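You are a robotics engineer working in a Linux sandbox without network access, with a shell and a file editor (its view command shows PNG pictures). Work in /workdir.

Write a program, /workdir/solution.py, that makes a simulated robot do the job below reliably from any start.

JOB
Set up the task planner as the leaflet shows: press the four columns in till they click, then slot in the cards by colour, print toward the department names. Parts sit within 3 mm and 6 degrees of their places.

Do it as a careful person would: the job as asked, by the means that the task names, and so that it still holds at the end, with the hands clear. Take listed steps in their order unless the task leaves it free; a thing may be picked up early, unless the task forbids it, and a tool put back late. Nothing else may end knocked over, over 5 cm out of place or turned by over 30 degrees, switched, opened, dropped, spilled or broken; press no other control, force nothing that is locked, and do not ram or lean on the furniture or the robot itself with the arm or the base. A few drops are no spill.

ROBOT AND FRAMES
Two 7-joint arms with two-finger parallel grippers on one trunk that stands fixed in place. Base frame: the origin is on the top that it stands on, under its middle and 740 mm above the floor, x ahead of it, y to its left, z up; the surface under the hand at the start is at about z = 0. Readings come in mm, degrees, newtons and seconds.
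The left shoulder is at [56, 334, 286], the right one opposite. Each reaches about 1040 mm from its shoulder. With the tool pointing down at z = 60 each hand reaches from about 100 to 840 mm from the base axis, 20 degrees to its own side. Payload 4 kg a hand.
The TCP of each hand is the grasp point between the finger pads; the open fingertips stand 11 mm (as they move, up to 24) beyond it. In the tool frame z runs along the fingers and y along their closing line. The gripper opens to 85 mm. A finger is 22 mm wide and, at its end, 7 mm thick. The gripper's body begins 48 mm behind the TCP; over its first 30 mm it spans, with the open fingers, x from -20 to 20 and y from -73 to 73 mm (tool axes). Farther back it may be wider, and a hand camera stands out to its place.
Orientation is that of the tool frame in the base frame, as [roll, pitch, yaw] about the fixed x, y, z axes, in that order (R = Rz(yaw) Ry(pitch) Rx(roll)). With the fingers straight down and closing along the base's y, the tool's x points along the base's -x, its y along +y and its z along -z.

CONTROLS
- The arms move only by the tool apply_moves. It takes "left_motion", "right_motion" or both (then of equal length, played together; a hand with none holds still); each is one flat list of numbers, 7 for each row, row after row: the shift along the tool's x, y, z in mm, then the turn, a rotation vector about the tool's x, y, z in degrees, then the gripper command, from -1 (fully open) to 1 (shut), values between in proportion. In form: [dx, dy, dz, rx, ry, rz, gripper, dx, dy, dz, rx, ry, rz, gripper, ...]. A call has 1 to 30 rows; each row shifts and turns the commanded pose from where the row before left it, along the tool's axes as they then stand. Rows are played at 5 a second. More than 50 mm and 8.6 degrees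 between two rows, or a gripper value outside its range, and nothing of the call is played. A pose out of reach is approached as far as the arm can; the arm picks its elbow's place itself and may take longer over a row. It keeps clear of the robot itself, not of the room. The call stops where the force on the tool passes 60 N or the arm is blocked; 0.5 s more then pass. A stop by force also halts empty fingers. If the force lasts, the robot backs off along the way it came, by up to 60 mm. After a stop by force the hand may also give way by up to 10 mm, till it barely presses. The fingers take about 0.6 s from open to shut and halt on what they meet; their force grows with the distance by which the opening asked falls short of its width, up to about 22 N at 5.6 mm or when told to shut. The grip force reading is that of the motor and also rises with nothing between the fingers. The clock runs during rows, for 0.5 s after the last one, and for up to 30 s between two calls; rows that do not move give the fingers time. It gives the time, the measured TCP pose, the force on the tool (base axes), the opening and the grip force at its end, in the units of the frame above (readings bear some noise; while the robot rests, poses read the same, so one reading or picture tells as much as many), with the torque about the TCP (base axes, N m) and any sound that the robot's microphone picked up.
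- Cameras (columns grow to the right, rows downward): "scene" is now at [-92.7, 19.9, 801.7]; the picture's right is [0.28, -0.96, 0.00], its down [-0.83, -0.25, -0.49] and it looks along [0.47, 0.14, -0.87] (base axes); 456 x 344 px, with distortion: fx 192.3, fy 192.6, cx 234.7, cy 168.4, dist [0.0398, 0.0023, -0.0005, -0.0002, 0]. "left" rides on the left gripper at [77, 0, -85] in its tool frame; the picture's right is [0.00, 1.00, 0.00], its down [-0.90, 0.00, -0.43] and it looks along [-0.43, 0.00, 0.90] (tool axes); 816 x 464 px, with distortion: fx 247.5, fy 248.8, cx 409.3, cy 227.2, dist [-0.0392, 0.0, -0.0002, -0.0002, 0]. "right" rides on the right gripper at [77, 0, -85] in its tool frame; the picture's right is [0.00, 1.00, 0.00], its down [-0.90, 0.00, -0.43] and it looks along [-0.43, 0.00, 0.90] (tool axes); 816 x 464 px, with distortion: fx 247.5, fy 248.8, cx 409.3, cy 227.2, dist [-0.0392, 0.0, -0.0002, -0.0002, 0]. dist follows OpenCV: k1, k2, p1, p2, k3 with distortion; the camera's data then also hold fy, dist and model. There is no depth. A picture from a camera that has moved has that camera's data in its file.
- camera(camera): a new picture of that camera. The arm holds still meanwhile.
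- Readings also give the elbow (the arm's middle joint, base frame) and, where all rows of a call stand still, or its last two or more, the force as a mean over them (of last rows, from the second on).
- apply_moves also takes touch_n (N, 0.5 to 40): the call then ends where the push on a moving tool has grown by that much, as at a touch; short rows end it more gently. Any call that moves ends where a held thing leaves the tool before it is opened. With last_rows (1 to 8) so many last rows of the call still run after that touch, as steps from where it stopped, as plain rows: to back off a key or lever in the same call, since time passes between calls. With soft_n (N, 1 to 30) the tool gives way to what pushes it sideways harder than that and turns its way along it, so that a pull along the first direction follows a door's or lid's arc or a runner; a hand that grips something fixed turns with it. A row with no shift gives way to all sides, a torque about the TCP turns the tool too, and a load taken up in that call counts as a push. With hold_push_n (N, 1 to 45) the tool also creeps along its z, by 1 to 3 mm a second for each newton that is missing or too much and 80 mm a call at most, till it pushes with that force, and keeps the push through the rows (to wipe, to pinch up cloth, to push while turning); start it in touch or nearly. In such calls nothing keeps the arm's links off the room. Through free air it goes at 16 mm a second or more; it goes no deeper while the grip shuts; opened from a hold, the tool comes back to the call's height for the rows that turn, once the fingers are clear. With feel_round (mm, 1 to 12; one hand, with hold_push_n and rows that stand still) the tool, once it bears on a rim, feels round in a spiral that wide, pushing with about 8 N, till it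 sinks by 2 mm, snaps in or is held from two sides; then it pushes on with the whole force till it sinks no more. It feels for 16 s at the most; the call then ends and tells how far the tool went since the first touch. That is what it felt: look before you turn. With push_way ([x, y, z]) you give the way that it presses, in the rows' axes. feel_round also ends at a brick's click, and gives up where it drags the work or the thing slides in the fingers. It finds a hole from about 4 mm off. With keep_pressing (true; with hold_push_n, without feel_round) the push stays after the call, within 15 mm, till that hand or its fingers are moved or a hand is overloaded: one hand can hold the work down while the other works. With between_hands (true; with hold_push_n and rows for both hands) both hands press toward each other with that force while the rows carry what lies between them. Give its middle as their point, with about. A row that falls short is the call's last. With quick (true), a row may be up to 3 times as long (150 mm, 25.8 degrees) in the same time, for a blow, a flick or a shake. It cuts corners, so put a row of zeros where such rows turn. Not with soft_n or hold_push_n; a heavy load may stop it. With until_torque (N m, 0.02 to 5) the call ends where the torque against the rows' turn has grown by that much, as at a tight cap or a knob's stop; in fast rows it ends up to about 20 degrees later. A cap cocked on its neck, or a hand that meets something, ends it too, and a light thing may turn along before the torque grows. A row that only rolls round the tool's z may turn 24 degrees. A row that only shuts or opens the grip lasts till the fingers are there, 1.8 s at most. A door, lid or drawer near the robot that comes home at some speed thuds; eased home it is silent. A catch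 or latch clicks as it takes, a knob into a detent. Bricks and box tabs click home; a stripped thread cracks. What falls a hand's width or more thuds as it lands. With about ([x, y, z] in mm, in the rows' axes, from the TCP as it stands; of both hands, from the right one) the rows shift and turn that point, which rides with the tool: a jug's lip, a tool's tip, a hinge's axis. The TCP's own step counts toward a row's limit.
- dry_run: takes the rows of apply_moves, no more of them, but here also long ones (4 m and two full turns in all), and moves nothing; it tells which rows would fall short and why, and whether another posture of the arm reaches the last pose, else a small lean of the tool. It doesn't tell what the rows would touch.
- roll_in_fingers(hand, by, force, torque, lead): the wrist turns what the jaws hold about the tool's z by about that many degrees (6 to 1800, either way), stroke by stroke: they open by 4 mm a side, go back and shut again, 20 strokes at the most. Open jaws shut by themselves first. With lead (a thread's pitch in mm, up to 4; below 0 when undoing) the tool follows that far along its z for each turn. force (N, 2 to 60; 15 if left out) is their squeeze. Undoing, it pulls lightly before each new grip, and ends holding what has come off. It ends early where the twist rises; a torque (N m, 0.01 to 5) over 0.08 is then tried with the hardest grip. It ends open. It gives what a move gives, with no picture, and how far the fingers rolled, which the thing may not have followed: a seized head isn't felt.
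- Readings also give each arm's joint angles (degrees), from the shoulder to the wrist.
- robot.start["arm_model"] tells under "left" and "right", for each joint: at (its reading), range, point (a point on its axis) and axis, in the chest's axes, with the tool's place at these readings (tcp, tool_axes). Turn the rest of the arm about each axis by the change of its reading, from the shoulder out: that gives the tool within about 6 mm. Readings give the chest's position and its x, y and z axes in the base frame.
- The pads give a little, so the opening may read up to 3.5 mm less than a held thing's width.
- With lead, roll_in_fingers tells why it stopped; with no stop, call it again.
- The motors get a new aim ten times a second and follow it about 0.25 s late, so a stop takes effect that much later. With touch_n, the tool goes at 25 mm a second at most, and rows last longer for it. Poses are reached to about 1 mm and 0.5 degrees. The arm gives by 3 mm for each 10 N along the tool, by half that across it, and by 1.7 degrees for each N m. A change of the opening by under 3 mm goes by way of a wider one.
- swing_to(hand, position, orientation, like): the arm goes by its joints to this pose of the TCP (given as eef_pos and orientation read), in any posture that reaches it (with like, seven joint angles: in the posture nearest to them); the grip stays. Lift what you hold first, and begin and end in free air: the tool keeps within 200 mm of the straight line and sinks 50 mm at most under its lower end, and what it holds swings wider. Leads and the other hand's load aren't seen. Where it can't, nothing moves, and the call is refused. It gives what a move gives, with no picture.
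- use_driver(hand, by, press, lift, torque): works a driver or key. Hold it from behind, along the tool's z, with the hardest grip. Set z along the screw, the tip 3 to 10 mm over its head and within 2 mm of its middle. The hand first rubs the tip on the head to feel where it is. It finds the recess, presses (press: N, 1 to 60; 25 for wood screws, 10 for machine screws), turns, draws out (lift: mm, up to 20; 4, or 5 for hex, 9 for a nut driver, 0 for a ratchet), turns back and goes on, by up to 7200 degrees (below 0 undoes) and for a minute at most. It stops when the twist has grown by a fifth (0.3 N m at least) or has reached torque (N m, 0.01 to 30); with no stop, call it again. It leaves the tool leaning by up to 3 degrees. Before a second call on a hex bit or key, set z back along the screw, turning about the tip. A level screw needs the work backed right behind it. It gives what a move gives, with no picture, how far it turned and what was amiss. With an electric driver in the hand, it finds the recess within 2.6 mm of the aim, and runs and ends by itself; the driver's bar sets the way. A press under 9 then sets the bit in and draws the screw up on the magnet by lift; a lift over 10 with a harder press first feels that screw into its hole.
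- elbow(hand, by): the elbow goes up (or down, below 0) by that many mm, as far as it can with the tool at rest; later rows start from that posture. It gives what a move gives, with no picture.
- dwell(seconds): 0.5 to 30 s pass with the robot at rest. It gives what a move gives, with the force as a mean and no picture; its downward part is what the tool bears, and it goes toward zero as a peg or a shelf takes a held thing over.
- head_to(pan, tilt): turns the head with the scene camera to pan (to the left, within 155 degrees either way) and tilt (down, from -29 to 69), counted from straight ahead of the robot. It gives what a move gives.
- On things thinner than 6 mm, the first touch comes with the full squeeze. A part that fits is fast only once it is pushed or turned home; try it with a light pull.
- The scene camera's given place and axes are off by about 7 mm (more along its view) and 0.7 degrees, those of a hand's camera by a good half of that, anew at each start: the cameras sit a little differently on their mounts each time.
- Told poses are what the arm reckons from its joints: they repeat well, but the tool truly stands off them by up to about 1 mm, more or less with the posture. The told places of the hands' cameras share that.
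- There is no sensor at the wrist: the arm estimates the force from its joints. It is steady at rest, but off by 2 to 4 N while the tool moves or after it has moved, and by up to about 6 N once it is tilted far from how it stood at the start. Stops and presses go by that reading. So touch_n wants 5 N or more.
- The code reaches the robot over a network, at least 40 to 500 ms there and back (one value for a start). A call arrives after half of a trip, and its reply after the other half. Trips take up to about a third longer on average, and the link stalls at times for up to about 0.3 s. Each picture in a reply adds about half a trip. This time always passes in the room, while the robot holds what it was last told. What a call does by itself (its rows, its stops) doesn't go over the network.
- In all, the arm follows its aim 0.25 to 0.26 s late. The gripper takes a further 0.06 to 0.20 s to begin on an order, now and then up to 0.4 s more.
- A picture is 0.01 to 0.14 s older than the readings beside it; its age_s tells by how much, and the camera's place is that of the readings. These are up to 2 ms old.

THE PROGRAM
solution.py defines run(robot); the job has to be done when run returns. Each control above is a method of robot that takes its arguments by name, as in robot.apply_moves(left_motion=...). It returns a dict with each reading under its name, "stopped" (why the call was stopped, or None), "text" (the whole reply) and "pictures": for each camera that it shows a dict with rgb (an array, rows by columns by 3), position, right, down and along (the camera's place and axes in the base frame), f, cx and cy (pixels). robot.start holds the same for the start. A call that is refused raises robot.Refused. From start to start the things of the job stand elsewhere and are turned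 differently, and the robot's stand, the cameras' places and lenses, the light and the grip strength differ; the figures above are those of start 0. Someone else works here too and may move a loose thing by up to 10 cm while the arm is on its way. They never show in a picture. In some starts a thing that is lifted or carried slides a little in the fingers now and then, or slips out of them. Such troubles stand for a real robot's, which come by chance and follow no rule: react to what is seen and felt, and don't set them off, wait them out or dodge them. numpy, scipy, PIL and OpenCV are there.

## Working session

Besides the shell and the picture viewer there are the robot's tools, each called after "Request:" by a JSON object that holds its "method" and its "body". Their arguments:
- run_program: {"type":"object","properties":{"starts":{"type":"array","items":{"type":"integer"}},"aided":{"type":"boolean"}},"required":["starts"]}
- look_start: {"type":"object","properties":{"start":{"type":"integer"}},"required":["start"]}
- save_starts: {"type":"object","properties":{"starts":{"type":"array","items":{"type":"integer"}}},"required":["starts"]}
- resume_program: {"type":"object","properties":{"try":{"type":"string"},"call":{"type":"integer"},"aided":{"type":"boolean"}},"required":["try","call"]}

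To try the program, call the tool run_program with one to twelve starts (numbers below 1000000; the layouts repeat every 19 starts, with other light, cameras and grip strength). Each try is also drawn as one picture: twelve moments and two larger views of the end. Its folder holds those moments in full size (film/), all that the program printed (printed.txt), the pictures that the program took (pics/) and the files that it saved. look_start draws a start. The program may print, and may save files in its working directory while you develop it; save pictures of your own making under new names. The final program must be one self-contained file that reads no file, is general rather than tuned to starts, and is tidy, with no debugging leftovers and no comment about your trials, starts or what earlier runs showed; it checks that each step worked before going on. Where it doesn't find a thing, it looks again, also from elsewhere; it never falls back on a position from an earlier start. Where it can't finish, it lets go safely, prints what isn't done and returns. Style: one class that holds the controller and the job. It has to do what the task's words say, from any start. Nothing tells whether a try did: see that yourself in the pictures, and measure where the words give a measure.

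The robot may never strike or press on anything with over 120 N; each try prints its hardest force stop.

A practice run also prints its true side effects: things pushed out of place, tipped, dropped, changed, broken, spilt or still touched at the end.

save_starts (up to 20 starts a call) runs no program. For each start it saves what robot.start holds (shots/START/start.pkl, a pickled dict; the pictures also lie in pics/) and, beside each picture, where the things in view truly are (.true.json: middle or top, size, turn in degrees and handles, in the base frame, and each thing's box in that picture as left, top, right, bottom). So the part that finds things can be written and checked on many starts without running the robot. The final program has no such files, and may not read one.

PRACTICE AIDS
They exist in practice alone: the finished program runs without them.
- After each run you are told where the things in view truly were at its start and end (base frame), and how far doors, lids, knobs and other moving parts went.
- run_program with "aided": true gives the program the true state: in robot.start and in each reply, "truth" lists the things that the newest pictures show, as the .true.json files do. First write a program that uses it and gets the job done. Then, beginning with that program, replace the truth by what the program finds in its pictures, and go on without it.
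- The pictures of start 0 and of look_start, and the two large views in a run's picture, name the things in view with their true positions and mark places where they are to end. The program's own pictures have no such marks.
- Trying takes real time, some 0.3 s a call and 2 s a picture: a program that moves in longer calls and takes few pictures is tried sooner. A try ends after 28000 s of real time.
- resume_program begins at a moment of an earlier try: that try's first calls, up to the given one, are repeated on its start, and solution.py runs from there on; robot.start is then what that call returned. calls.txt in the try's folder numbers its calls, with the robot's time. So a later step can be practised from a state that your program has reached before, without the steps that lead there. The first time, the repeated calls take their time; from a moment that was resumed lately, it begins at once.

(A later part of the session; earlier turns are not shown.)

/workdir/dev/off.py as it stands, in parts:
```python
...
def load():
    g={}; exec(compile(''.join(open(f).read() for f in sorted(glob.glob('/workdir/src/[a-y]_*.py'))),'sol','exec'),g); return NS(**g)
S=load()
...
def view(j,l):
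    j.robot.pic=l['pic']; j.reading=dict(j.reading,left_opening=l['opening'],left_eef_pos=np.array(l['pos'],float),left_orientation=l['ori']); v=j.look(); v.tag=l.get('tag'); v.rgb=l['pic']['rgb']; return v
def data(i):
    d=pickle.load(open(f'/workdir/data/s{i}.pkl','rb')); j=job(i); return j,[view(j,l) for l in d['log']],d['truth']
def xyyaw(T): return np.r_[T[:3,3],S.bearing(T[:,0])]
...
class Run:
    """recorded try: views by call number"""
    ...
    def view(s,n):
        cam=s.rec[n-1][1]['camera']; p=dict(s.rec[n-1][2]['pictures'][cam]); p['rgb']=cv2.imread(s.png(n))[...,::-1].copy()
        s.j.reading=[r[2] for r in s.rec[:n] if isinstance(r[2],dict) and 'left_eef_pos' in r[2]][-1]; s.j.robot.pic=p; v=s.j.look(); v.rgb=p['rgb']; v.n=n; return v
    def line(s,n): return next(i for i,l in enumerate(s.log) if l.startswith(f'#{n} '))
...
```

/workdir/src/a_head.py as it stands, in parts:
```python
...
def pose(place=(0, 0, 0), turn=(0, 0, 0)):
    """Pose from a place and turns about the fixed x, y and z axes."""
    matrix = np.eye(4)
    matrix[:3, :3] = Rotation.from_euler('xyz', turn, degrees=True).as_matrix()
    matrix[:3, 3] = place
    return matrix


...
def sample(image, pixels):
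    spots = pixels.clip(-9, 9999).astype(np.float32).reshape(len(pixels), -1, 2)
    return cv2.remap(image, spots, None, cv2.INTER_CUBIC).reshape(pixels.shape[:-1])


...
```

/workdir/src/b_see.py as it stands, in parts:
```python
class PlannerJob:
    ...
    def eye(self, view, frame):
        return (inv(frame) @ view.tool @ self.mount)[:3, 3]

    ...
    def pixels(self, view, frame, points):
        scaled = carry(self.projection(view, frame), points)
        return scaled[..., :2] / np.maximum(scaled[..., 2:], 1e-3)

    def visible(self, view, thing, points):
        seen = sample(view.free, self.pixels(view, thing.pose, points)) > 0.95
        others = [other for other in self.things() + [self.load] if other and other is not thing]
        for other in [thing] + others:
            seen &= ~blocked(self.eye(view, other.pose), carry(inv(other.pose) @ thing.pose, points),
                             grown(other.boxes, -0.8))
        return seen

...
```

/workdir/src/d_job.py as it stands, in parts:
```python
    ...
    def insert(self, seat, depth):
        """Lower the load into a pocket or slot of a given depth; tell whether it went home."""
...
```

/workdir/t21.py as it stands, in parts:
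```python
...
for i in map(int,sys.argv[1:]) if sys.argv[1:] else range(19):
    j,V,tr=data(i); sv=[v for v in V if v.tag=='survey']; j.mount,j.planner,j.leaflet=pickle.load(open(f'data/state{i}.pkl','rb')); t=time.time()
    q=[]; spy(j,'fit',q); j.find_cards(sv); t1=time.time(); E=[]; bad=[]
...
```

View /workdir/v/a.png

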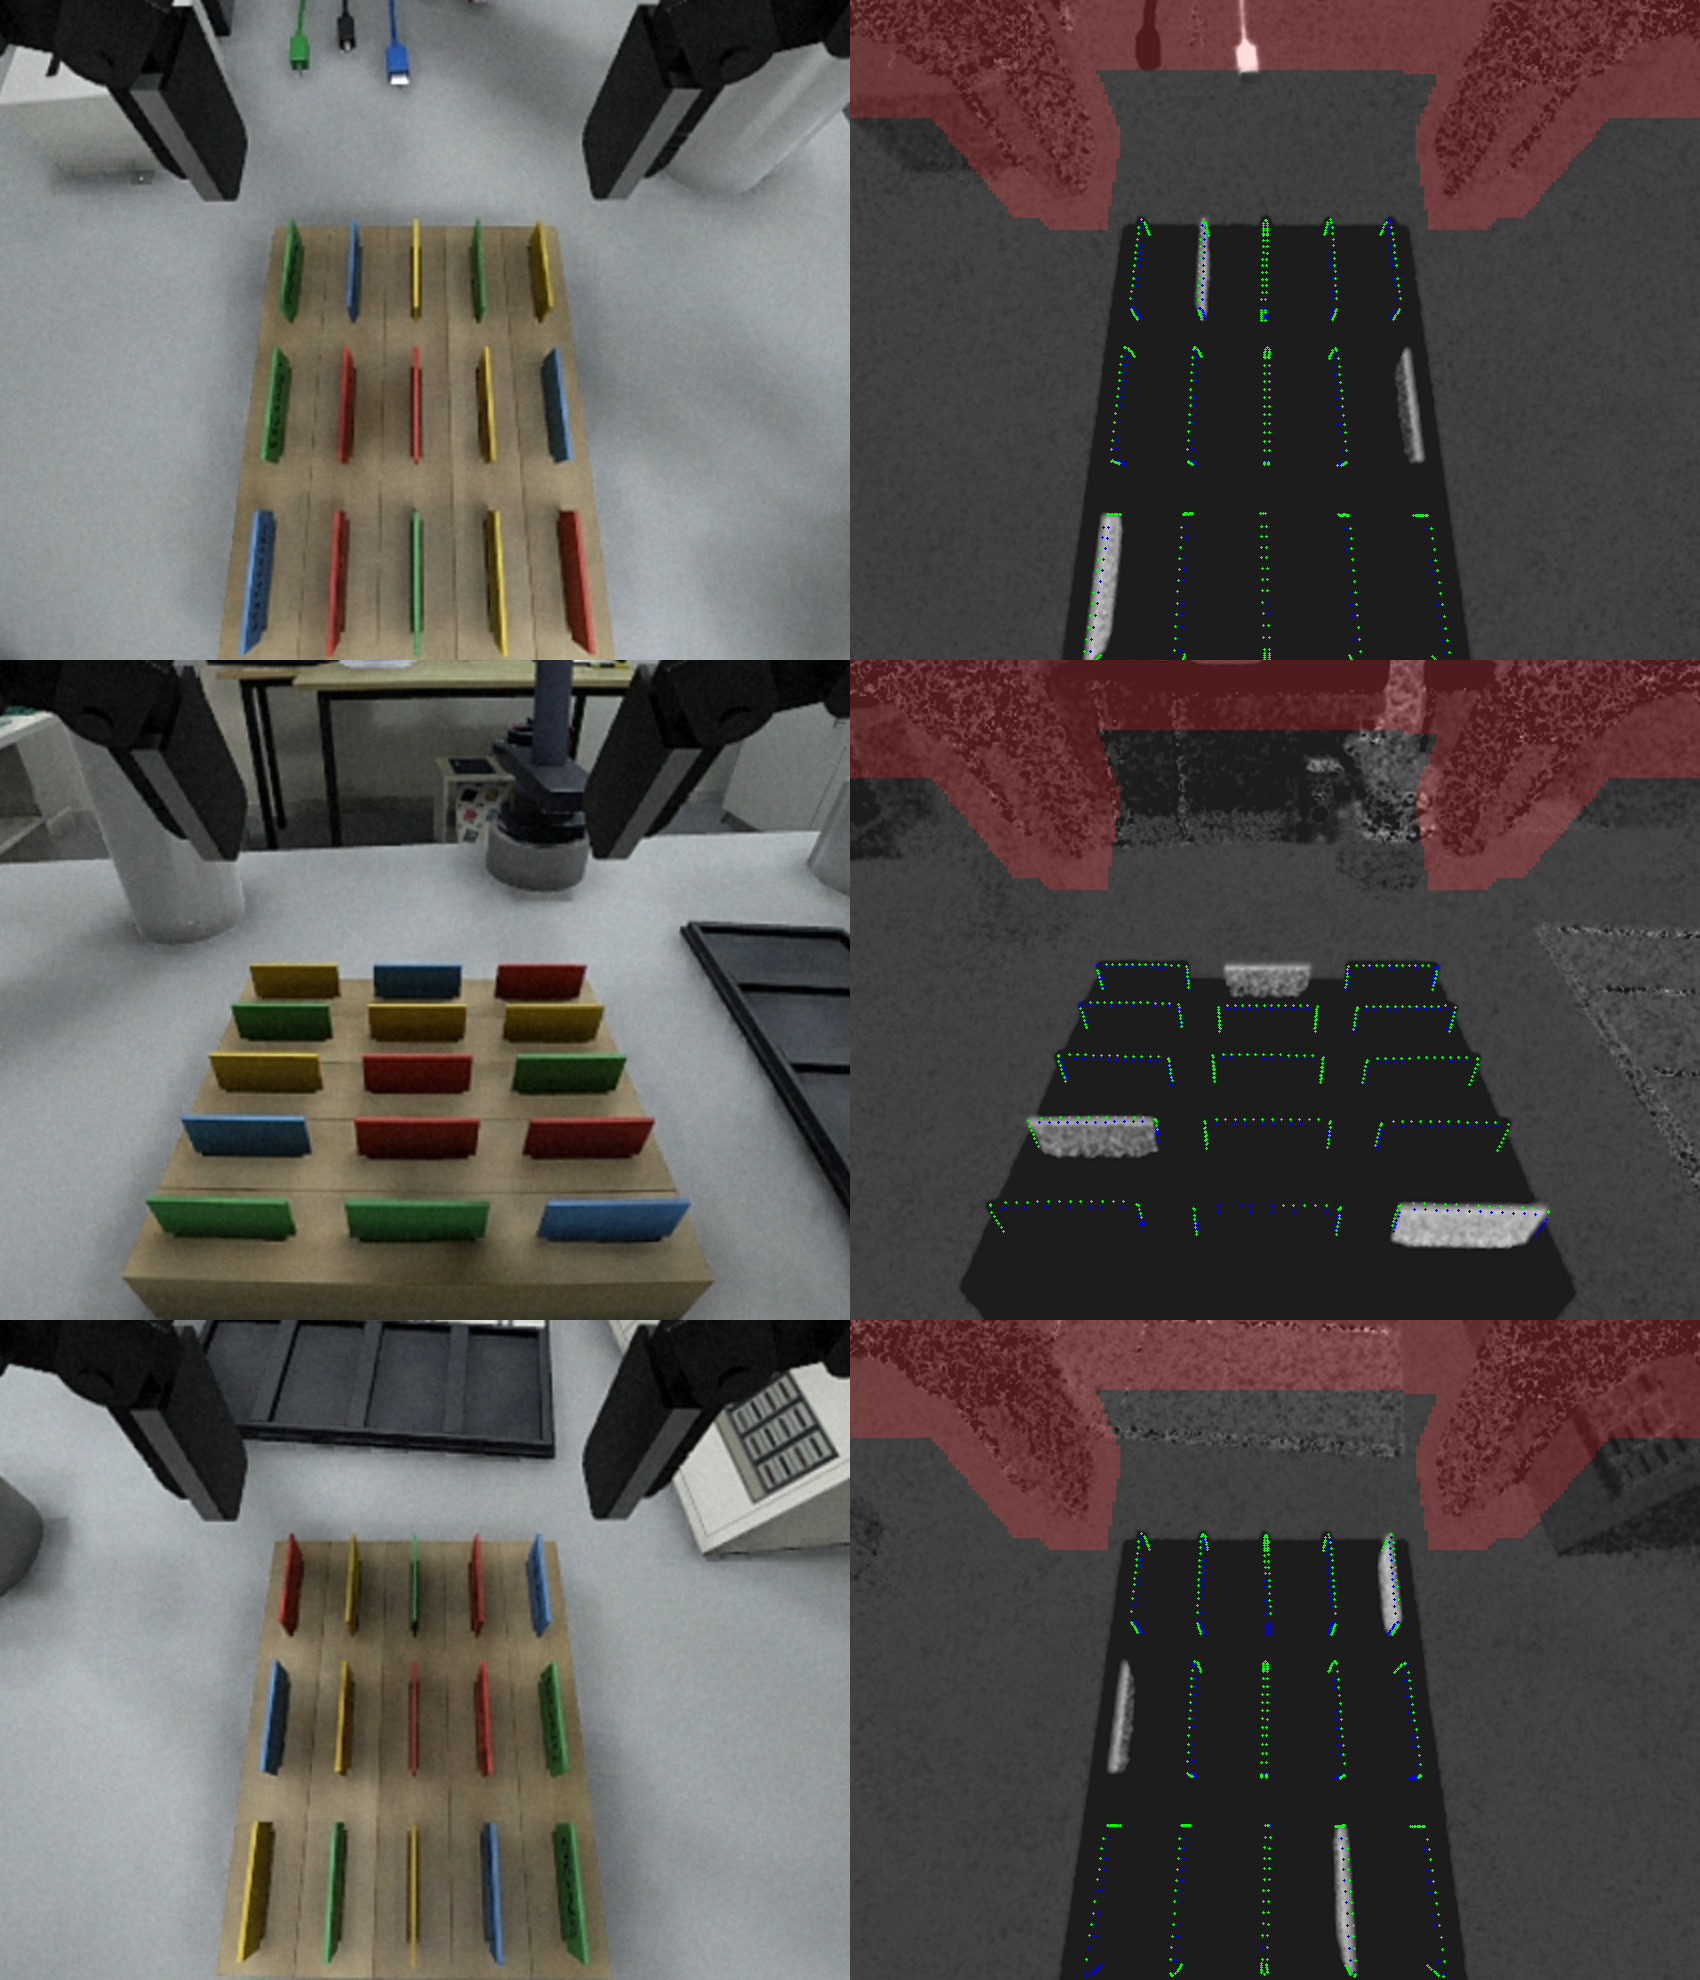

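```bash
cd /workdir && cat > t24.py <<'E'
import sys; sys.path.insert(0,'dev')
from off import *
im=np.full((900,900,3),255,np.uint8); D={}
C=dict(red=(0,0,255),green=(0,160,0),blue=(255,0,0),yellow=(0,200,220),wood=(0,0,0),base=(160,0,160),grey=(150,150,150))
def chroma(v):
    rgb=cv2.GaussianBlur(v.rgb.astype(np.float32),(0,0),.7)+4; grey=rgb.mean(2); ch=np.log(rgb[...,::2]/rgb[...,1:2])
    n=(grey>=np.percentile(grey,60))&(abs(ch).max(2)<.25); ch-=np.median(ch[n],axis=0); return ch
def undist(v,ch,dist): return cv2.undistort(ch,v.lens,np.array(dist))
def do(j,V,cards,dists):
    for v,dist in zip(V,dists):
        ch=undist(v,chroma(v),dist); A=[ch[...,0].copy(),ch[...,1].copy()]
        def put(th,P,name):
            P=np.array(P,float); P=P[j.visible(v,th,P)]
            if len(P): uv=j.pixels(v,th.pose,P); D.setdefault(name,[]).append(np.c_[S.sample(A[0],uv),S.sample(A[1],uv)])
        for c in cards:
            e=j.eye(v,c.pose)
            if np.linalg.norm(e)>330 or e[2]<.5*np.linalg.norm(e): continue
            s=np.sign(e[1])
            if abs(e[1])>.3*np.linalg.norm(e): put(c,[(x,s,z) for x in(-15,0,15) for z in(-4,-15)],c.colour)
            put(c,[(-12,0,0),(12,0,0)],c.colour)
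            put(c,[(35,0,-24),(0,9,-24),(0,-9,-24)],'wood') if abs(e[1])<25 else None
        if np.linalg.norm(j.eye(v,j.planner.pose))<330: put(j.planner,[(x,y,8) for x in S.POCKETS for y in(-40,0,40)],'base'); put(j.planner,[(x,-110,0) for x in S.POCKETS],'grey')
def truth_cards(tr): return [NS(pose=S.pose((*c['centre'][:2],65),(0,0,c['yaw'])),colour=c['name'].split()[0],boxes=S.CARD_BOXES,width=2) for c in tr if 'card' in c['name']]
for i in range(19):
    j,V,tr=data(i); j.mount,j.planner,j.leaflet=pickle.load(open(f'data/state{i}.pkl','rb')); j.cards=truth_cards(tr)
    d=pickle.load(open(f'data/s{i}.pkl','rb')); do(j,V,j.cards,[l['pic']['dist'] for l in d['log']])
    if i==0:
        r=Run(11); r.j.cards=j.cards; ns=[n for n in r.cams if 35<n<73]; do(r.j,[r.view(n) for n in ns],j.cards,[d['log'][0]['pic']['dist']]*len(ns))
for k,v in D.items():
    v=np.vstack(v); print(k,len(v),np.percentile(v,[2,25,50,75,98],axis=0).T.round(2).tolist())
    for x,y in v[np.random.rand(len(v))<3000/len(v)]: cv2.circle(im,(int(350+x*330),int(250-y*330)),1,C[k],-1)
for g in np.arange(-2,2,.25): cv2.line(im,(int(350+g*330),0),(int(350+g*330),900),(0,0,0) if g==0 else (220,220,220)); cv2.line(im,(0,int(250-g*330)),(900,int(250-g*330)),(0,0,0) if g==0 else (220,220,220))
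cv2.imwrite('v/a.png',im); pickle.dump({k:np.vstack(v) for k,v in D.items()},open('data/chroma.pkl','wb'))
E
python3 t24.py
```

```text
red 735 [[0.37, 0.65, 0.83, 1.07, 1.32], [-0.59, -0.32, -0.21, -0.16, -0.11]]
wood 519 [[0.04, 0.1, 0.12, 0.14, 0.22], [-0.41, -0.26, -0.22, -0.18, -0.11]]
yellow 535 [[0.12, 0.14, 0.17, 0.23, 0.33], [-1.82, -1.41, -0.88, -0.66, -0.45]]
blue 553 [[-0.48, -0.37, -0.28, -0.2, -0.06], [0.0, 0.18, 0.25, 0.31, 0.38]]
green 567 [[-0.66, -0.52, -0.38, -0.27, -0.1], [-0.96, -0.68, -0.49, -0.39, -0.29]]
base 994 [[-0.07, -0.04, -0.03, -0.01, 0.01], [0.02, 0.05, 0.06, 0.08, 0.12]]
grey 297 [[-0.03, -0.01, -0.0, -0.0, 0.01], [-0.01, 0.0, 0.01, 0.01, 0.04]]
```

View /workdir/v/a.png

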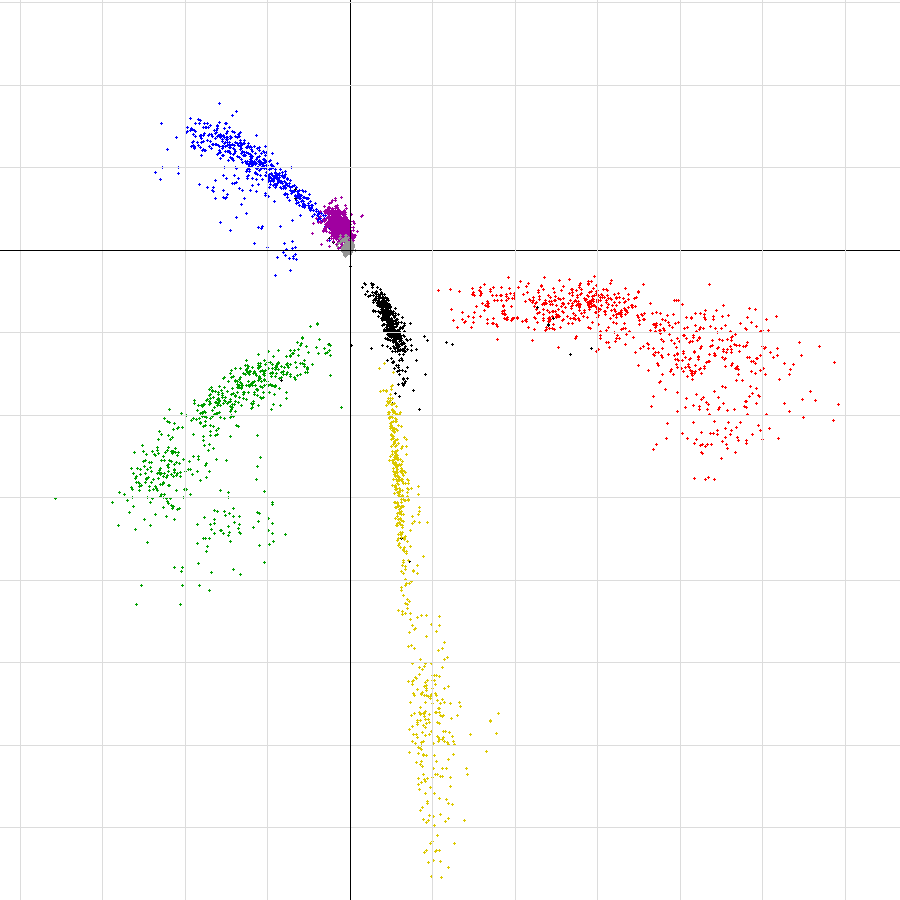

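```bash
cd /workdir; ls; cat src/a_head.py
```

```text
data
dev
mk.sh
mont.py
pics
runs
shots
solution.py
src
start0
t1.py
t10.py
t11.py
t12.py
t13.py
t14.py
t15.py
t16.py
t2.py
t20.py
t21.py
t22.py
t23.py
t24.py
t3.py
t4.py
t5.py
t6.py
t7.py
t8.py
t9.py
up.py
v
"""Set up the task planner: click the columns into the base, then slot in the cards.

The left arm does the work and finds everything with its own camera. Lengths are in mm and
angles in degrees. A pose is a 4 x 4 matrix; a box is [x0, x1, y0, y1, z0, z1].

Frames of the things:
  base     on the table under the middle of the pockets, x along the names, y away from them
  column   in the middle of its foot, y toward the high end
  card     in the middle of its top edge, print toward -y
  leaflet  in the middle of its lower edge, y up the sheet, z out of the printed side
"""
from collections import Counter
from functools import cache
from itertools import product
from types import SimpleNamespace as Record

import cv2
import numpy as np
from numpy.linalg import inv, norm
from scipy.optimize import linear_sum_assignment
from scipy.spatial.transform import Rotation

X, Y, Z = np.eye(3)

POCKETS = (np.arange(4) - 1.5) * 72
POCKET_FLOOR = 8
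SLOTS = (np.arange(4) - 1.5) * 29
TREADS = 42 + 14 * np.arange(4)
CARD_LENGTH = 58
CARD_ABOVE_TREAD = 24
CARD_TOP_IN_RACK = 65

BASE_BOXES = [[-147.4, 147.4, -92.8, 65.7, 0, 7.8], [-144.3, 144.3, -64.1, -59.5, 0, 15.5],
              [-144.3, 144.3, 59.5, 64.1, 0, 15.5], [-144.3, -137.4, -59.5, 59.5, 0, 16],
              [137.4, 144.3, -59.5, 59.5, 0, 16]]
COLUMN_BOXES = [[-28, 28, y - 14.5, 58, 0, z] for y, z in zip(SLOTS, TREADS)]
CARD_BOXES = [[-25, 25, -1, 1, -23, 0], [-20.5, 20.5, -1, 1, -CARD_LENGTH, -23]]
RACK_BOX = [-36, 36, -17, 17, -CARD_TOP_IN_RACK, -24]
LEAFLET_BOX = [-212, 212, 0, 310, -140, 0]

# What the flat things look like, as patches (x0, x1, y0, y1, brightness) painted in turn.
BASE_PRINT = [(-160, 160, -105, 80, 1), (-147, 147, -93, 66, 0.3), (-144, 144, -90, -66, 1.1)]
NAME_PRINT = [(-159, 159, -103, -60, 1), (-147, 147, -93, -50, 0.3), (-144, 144, -90, -66, 1.1),
              *((*span, -84, -72, 0.65) for span in ((-116, -100), (-50, -22), (9, 63), (81, 135)))]
LEAFLET_PRINT = [(-208, 208, 30, 306, 1), *((*patch, 0.4) for patch in (
    (-203, 9, 283, 302), (102, 195, 132, 143), (-202, -193, 254, 276), (-100, -88, 254, 276),
    (1, 13, 254, 276), (101, 114, 254, 276), (-201, -189, 122, 143), (-100, -88, 122, 143),
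    (-193, -113, 188, 210), (-88, -10, 178, 222), (16, 89, 210, 228), (115, 187, 208, 225),
    (-189, -114, 70, 88), (-88, -15, 63, 85), (13, 90, 60, 100), (105, 194, 50, 96)))]

# Where the leaflet's picture of the finished planner shows the card of each pocket and row.
LEAFLET_CARDS = np.array([[(18.8 + 19.8 * pocket + 1.65 * row, 77.5 - 2.15 * pocket + 8.2 * row, 0)
                           for row in range(4)] for pocket in range(4)])

# Hue and least strength of each colour in the plane of log(red / green), log(blue / green).
COLOURS = {'red': (-15, 0.25), 'yellow': (-78, 0.33), 'green': (-124, 0.2), 'blue': (137, 0.14)}

TRAVEL_HEIGHT = 135


def pose(place=(0, 0, 0), turn=(0, 0, 0)):
    """Pose from a place and turns about the fixed x, y and z axes."""
    matrix = np.eye(4)
    matrix[:3, :3] = Rotation.from_euler('xyz', turn, degrees=True).as_matrix()
    matrix[:3, 3] = place
    return matrix


def pointing_down(place, heading, tilt=0):
    """Tool pose with the camera facing the heading and the fingers tilted toward it."""
    return pose(place, (0, 180 - tilt, heading))


def raised(frame, height):
    return pose(height * Z) @ frame


def carry(frame, points):
    return np.asarray(points, float) @ frame[:3, :3].T + frame[:3, 3]


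def direction(angle):
    return np.array([np.cos(np.radians(angle)), np.sin(np.radians(angle)), 0])


def bearing(vector):
    return np.degrees(np.arctan2(vector[1], vector[0]))


def turn_between(first, second):
    return Rotation.from_matrix(first[:3, :3].T @ second[:3, :3]).as_rotvec(degrees=True)


def distance(first, second):
    return norm(first[:3, 3] - second[:3, 3])


def grown(boxes, margin):
    return np.asarray(boxes, float) + np.array([-margin, margin] * 3)


def shifted(boxes, shift):
    return (np.asarray(boxes, float) + np.repeat(shift, 2)).tolist()


def gap(frame_a, boxes_a, frame_b, boxes_b):
    """Lower bound of the distance between two sets of boxes, below 0 where they overlap."""
    frame = inv(frame_a) @ frame_b
    turn = frame[:3, :3]
    axes = np.vstack([np.eye(3), turn.T, np.cross(np.eye(3)[:, None], turn.T).reshape(9, 3)])
    axes = axes[norm(axes, axis=1) > 1e-3]
    axes /= norm(axes, axis=1, keepdims=True)
    a, b = np.reshape(boxes_a, (-1, 3, 2)), np.reshape(boxes_b, (-1, 3, 2))
    apart = abs((a.mean(2)[:, None] - carry(frame, b.mean(2))) @ axes.T)
    sizes = (np.ptp(a, axis=2) @ abs(axes).T)[:, None] + np.ptp(b, axis=2) @ abs(axes @ turn).T
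    return (apart - sizes / 2).max(2).min()


def blocked(eye, points, boxes):
    """Tell for each point whether one of the boxes lies between it and the eye."""
    rays = np.where(points == eye, 1e-9, points - eye)
    low, high = (np.reshape(boxes, (-1, 1, 3, 2)).transpose(3, 0, 1, 2) - eye) / rays
    enter, leave = np.minimum(low, high).max(2), np.maximum(low, high).min(2)
    return ((enter < leave) & (leave > 0) & (enter < 1)).any(0)


def sample(image, pixels):
    spots = pixels.clip(-9, 9999).astype(np.float32).reshape(len(pixels), -1, 2)
    return cv2.remap(image, spots, None, cv2.INTER_CUBIC).reshape(pixels.shape[:-1])


def solve(errors, guess, spread, scale):
    """Robust least squares for values that are expected within their spread of zero."""
    prior = 1 / np.square(spread)
    for _ in range(4):
        error = errors(guess)
        slope = np.array([errors(guess + 1e-3 * step) - error for step in np.eye(len(guess))]) * 1e3
        weighted = slope / (1 + (error / scale) ** 2)
        guess = guess - np.linalg.solve(weighted @ slope.T + np.diag(prior),
                                        weighted @ error + prior * guess)
    return guess


def fingertip(opening):
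    return 24 - 13 * (max(opening, 0) / 85) ** 2.5


def hand_boxes(opening):
    """Hull of the hand in the tool frame: wrist, body and camera first, then the fingers."""
    half, tip = opening / 2, fingertip(opening)
    link, body = min(half + 46, 74), max(half + 32, 68)
    boxes = [[-55, 55, -50, 50, -330, -150], [-40, 40, -63, 63, -150, -76],
             [-60, 105, -49, 49, -126, -73], [-21, 21, -body, body, -95, tip - 71],
             [-21, 21, -link, link, tip - 71, tip - 57]]
    for side, (x, thickness, top, end) in product(
            (-1, 1), ((15, 32, 57, 42), (11.5, 12.3, 42, 6), (11, 7, 6, 0))):
        boxes.append([-x, x, *sorted((side * half, side * (half + thickness))),
                      tip - top, tip - end])
    return boxes


def edge(start, end, count, bright=0, facing=0, outline=0):
    """Points along an edge, each with its direction, brighter side and side it shows from.

    An edge with outline 1 or -1 counts only where the background lies on its bright or dark side.
    """
    along = np.subtract(end, start) / norm(np.subtract(end, start))
    traits = np.r_[along, np.zeros(3) + bright, np.zeros(3) + facing, outline]
    return np.c_[np.linspace(start, end, count + 2)[1:-1], np.tile(traits, (count, 1))]


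def base_edges():
    edges = [edge((-144.2, -90, 9.5), (144.2, -90, 9.5), 50, Y),
             edge((-144.2, -65.6, 9.5), (144.2, -65.6, 9.5), 50, -Y),
             edge((-144.3, -64.1, 15.5), (144.3, -64.1, 15.5), 40, -Y, Y),
             edge((-144.3, 64.1, 15.5), (144.3, 64.1, 15.5), 50, Y, -Y, 1),
             edge((-147.4, -92.8, 9.9), (147.4, -92.8, 9.9), 40, -Y, Y, 1),
             edge((-147.4, 65.7, 9.9), (147.4, 65.7, 9.9), 40, Y, -Y, 1)]
    for s in (-1, 1):
        edges += [edge((s * 144.2, -90, 9.5), (s * 144.2, -65.6, 9.5), 8, -s * X),
                  edge((s * 144.3, -59.5, 16), (s * 144.3, 59.5, 16), 25, s * X, -s * X, 1),
                  edge((s * 147.4, -92.8, 9.9), (s * 147.4, 65.7, 9.9), 30, s * X, -s * X, 1)]
        for x in POCKETS:
            edges += [edge((x + s * 29.35, -59.5, 16), (x + s * 29.35, 59.5, 16), 20, s * X, -s * X),
                      edge((x - 29.35, s * 59.5, 15.5), (x + 29.35, s * 59.5, 15.5), 10, s * Y, -s * Y)]
    return np.vstack(edges)


def column_edges():
    edges = [edge((-28, 58, TREADS[3]), (28, 58, TREADS[3]), 12, -Y, Y)]
    for y, z in zip(SLOTS, TREADS):
        edges.append(edge((-28, y - 14.5, z), (28, y - 14.5, z), 12, Y, -Y))
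        for s in (-1, 1):
            side = (s * 28, y - 14.5, z), (s * 28, y + 14.5, z)
            edges += [edge(*side, 6, -s * X, s * X), edge(*side, 6, 0, -s * X),
                      edge((-20, y + s * 1.85, z - 0.7), (20, y + s * 1.85, z - 0.7), 12, s * Y),
                      edge((s * 20.7, y - 0.3, z - 0.7), (s * 20.7, y + 0.3, z - 0.7), 2, s * X)]
    for s in (-1, 1):
        edges += [edge((s * 28, -58, 0), (s * 28, 58, 0), 12, 0, s * X),
                  edge((-28, s * 58, 0), (28, s * 58, 0), 8, 0, s * Y)]
    return np.vstack(edges)


def card_edges():
    edges = []
    for s in (-1, 1):
        edges += [edge((-24, s, 0), (24, s, 0), 12, -s * Y - Z, 0, -1),
                  edge((s * 25, -0.3, 0), (s * 25, 0.3, 0), 2, -s * X - Z, 0, -1)]
        edges += [edge((s * 25, t, 0), (s * 25, t, -19), 6, -s * X - t * Y, 0, -1) for t in (-1, 1)]
    return np.vstack(edges)


def column_grasps():
    """Ways to hold a column across its width, as (awkwardness, tool pose in its frame)."""
    return [(abs(tilt) / 4 + cost + (heading < 0) * 3,
             pointing_down((0, y, z), heading, tilt) @ pose((10 - fingertip(56)) * Z))
            for y, z, cost in ((9, 54, 0), (26, 60, 6), (-12, 42, 9), (42, 68, 12))
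            for heading in (90, -90) for tilt in range(-50, 51, 5)]


def card_grasps():
    """Ways to hold a card by the top of its head, with the fingers short of the step behind."""
    return [(abs(tilt) / 4, pointing_down((11.7 * abs(direction(tilt)[1]) - 13.5) * Z, heading, tilt)
             @ pose(-fingertip(2) * Z)) for heading in (0, 180) for tilt in range(-50, 51, 5)]


def column_seat(pocket):
    return pose((POCKETS[pocket], 0, POCKET_FLOOR))


def card_seat(pocket, row):
    return column_seat(pocket) @ pose((0, SLOTS[row], TREADS[row] + CARD_ABOVE_TREAD))


CAMERA_MOUNT = pose((77, 0, -84.4), (-25.5, 0, 90))
```

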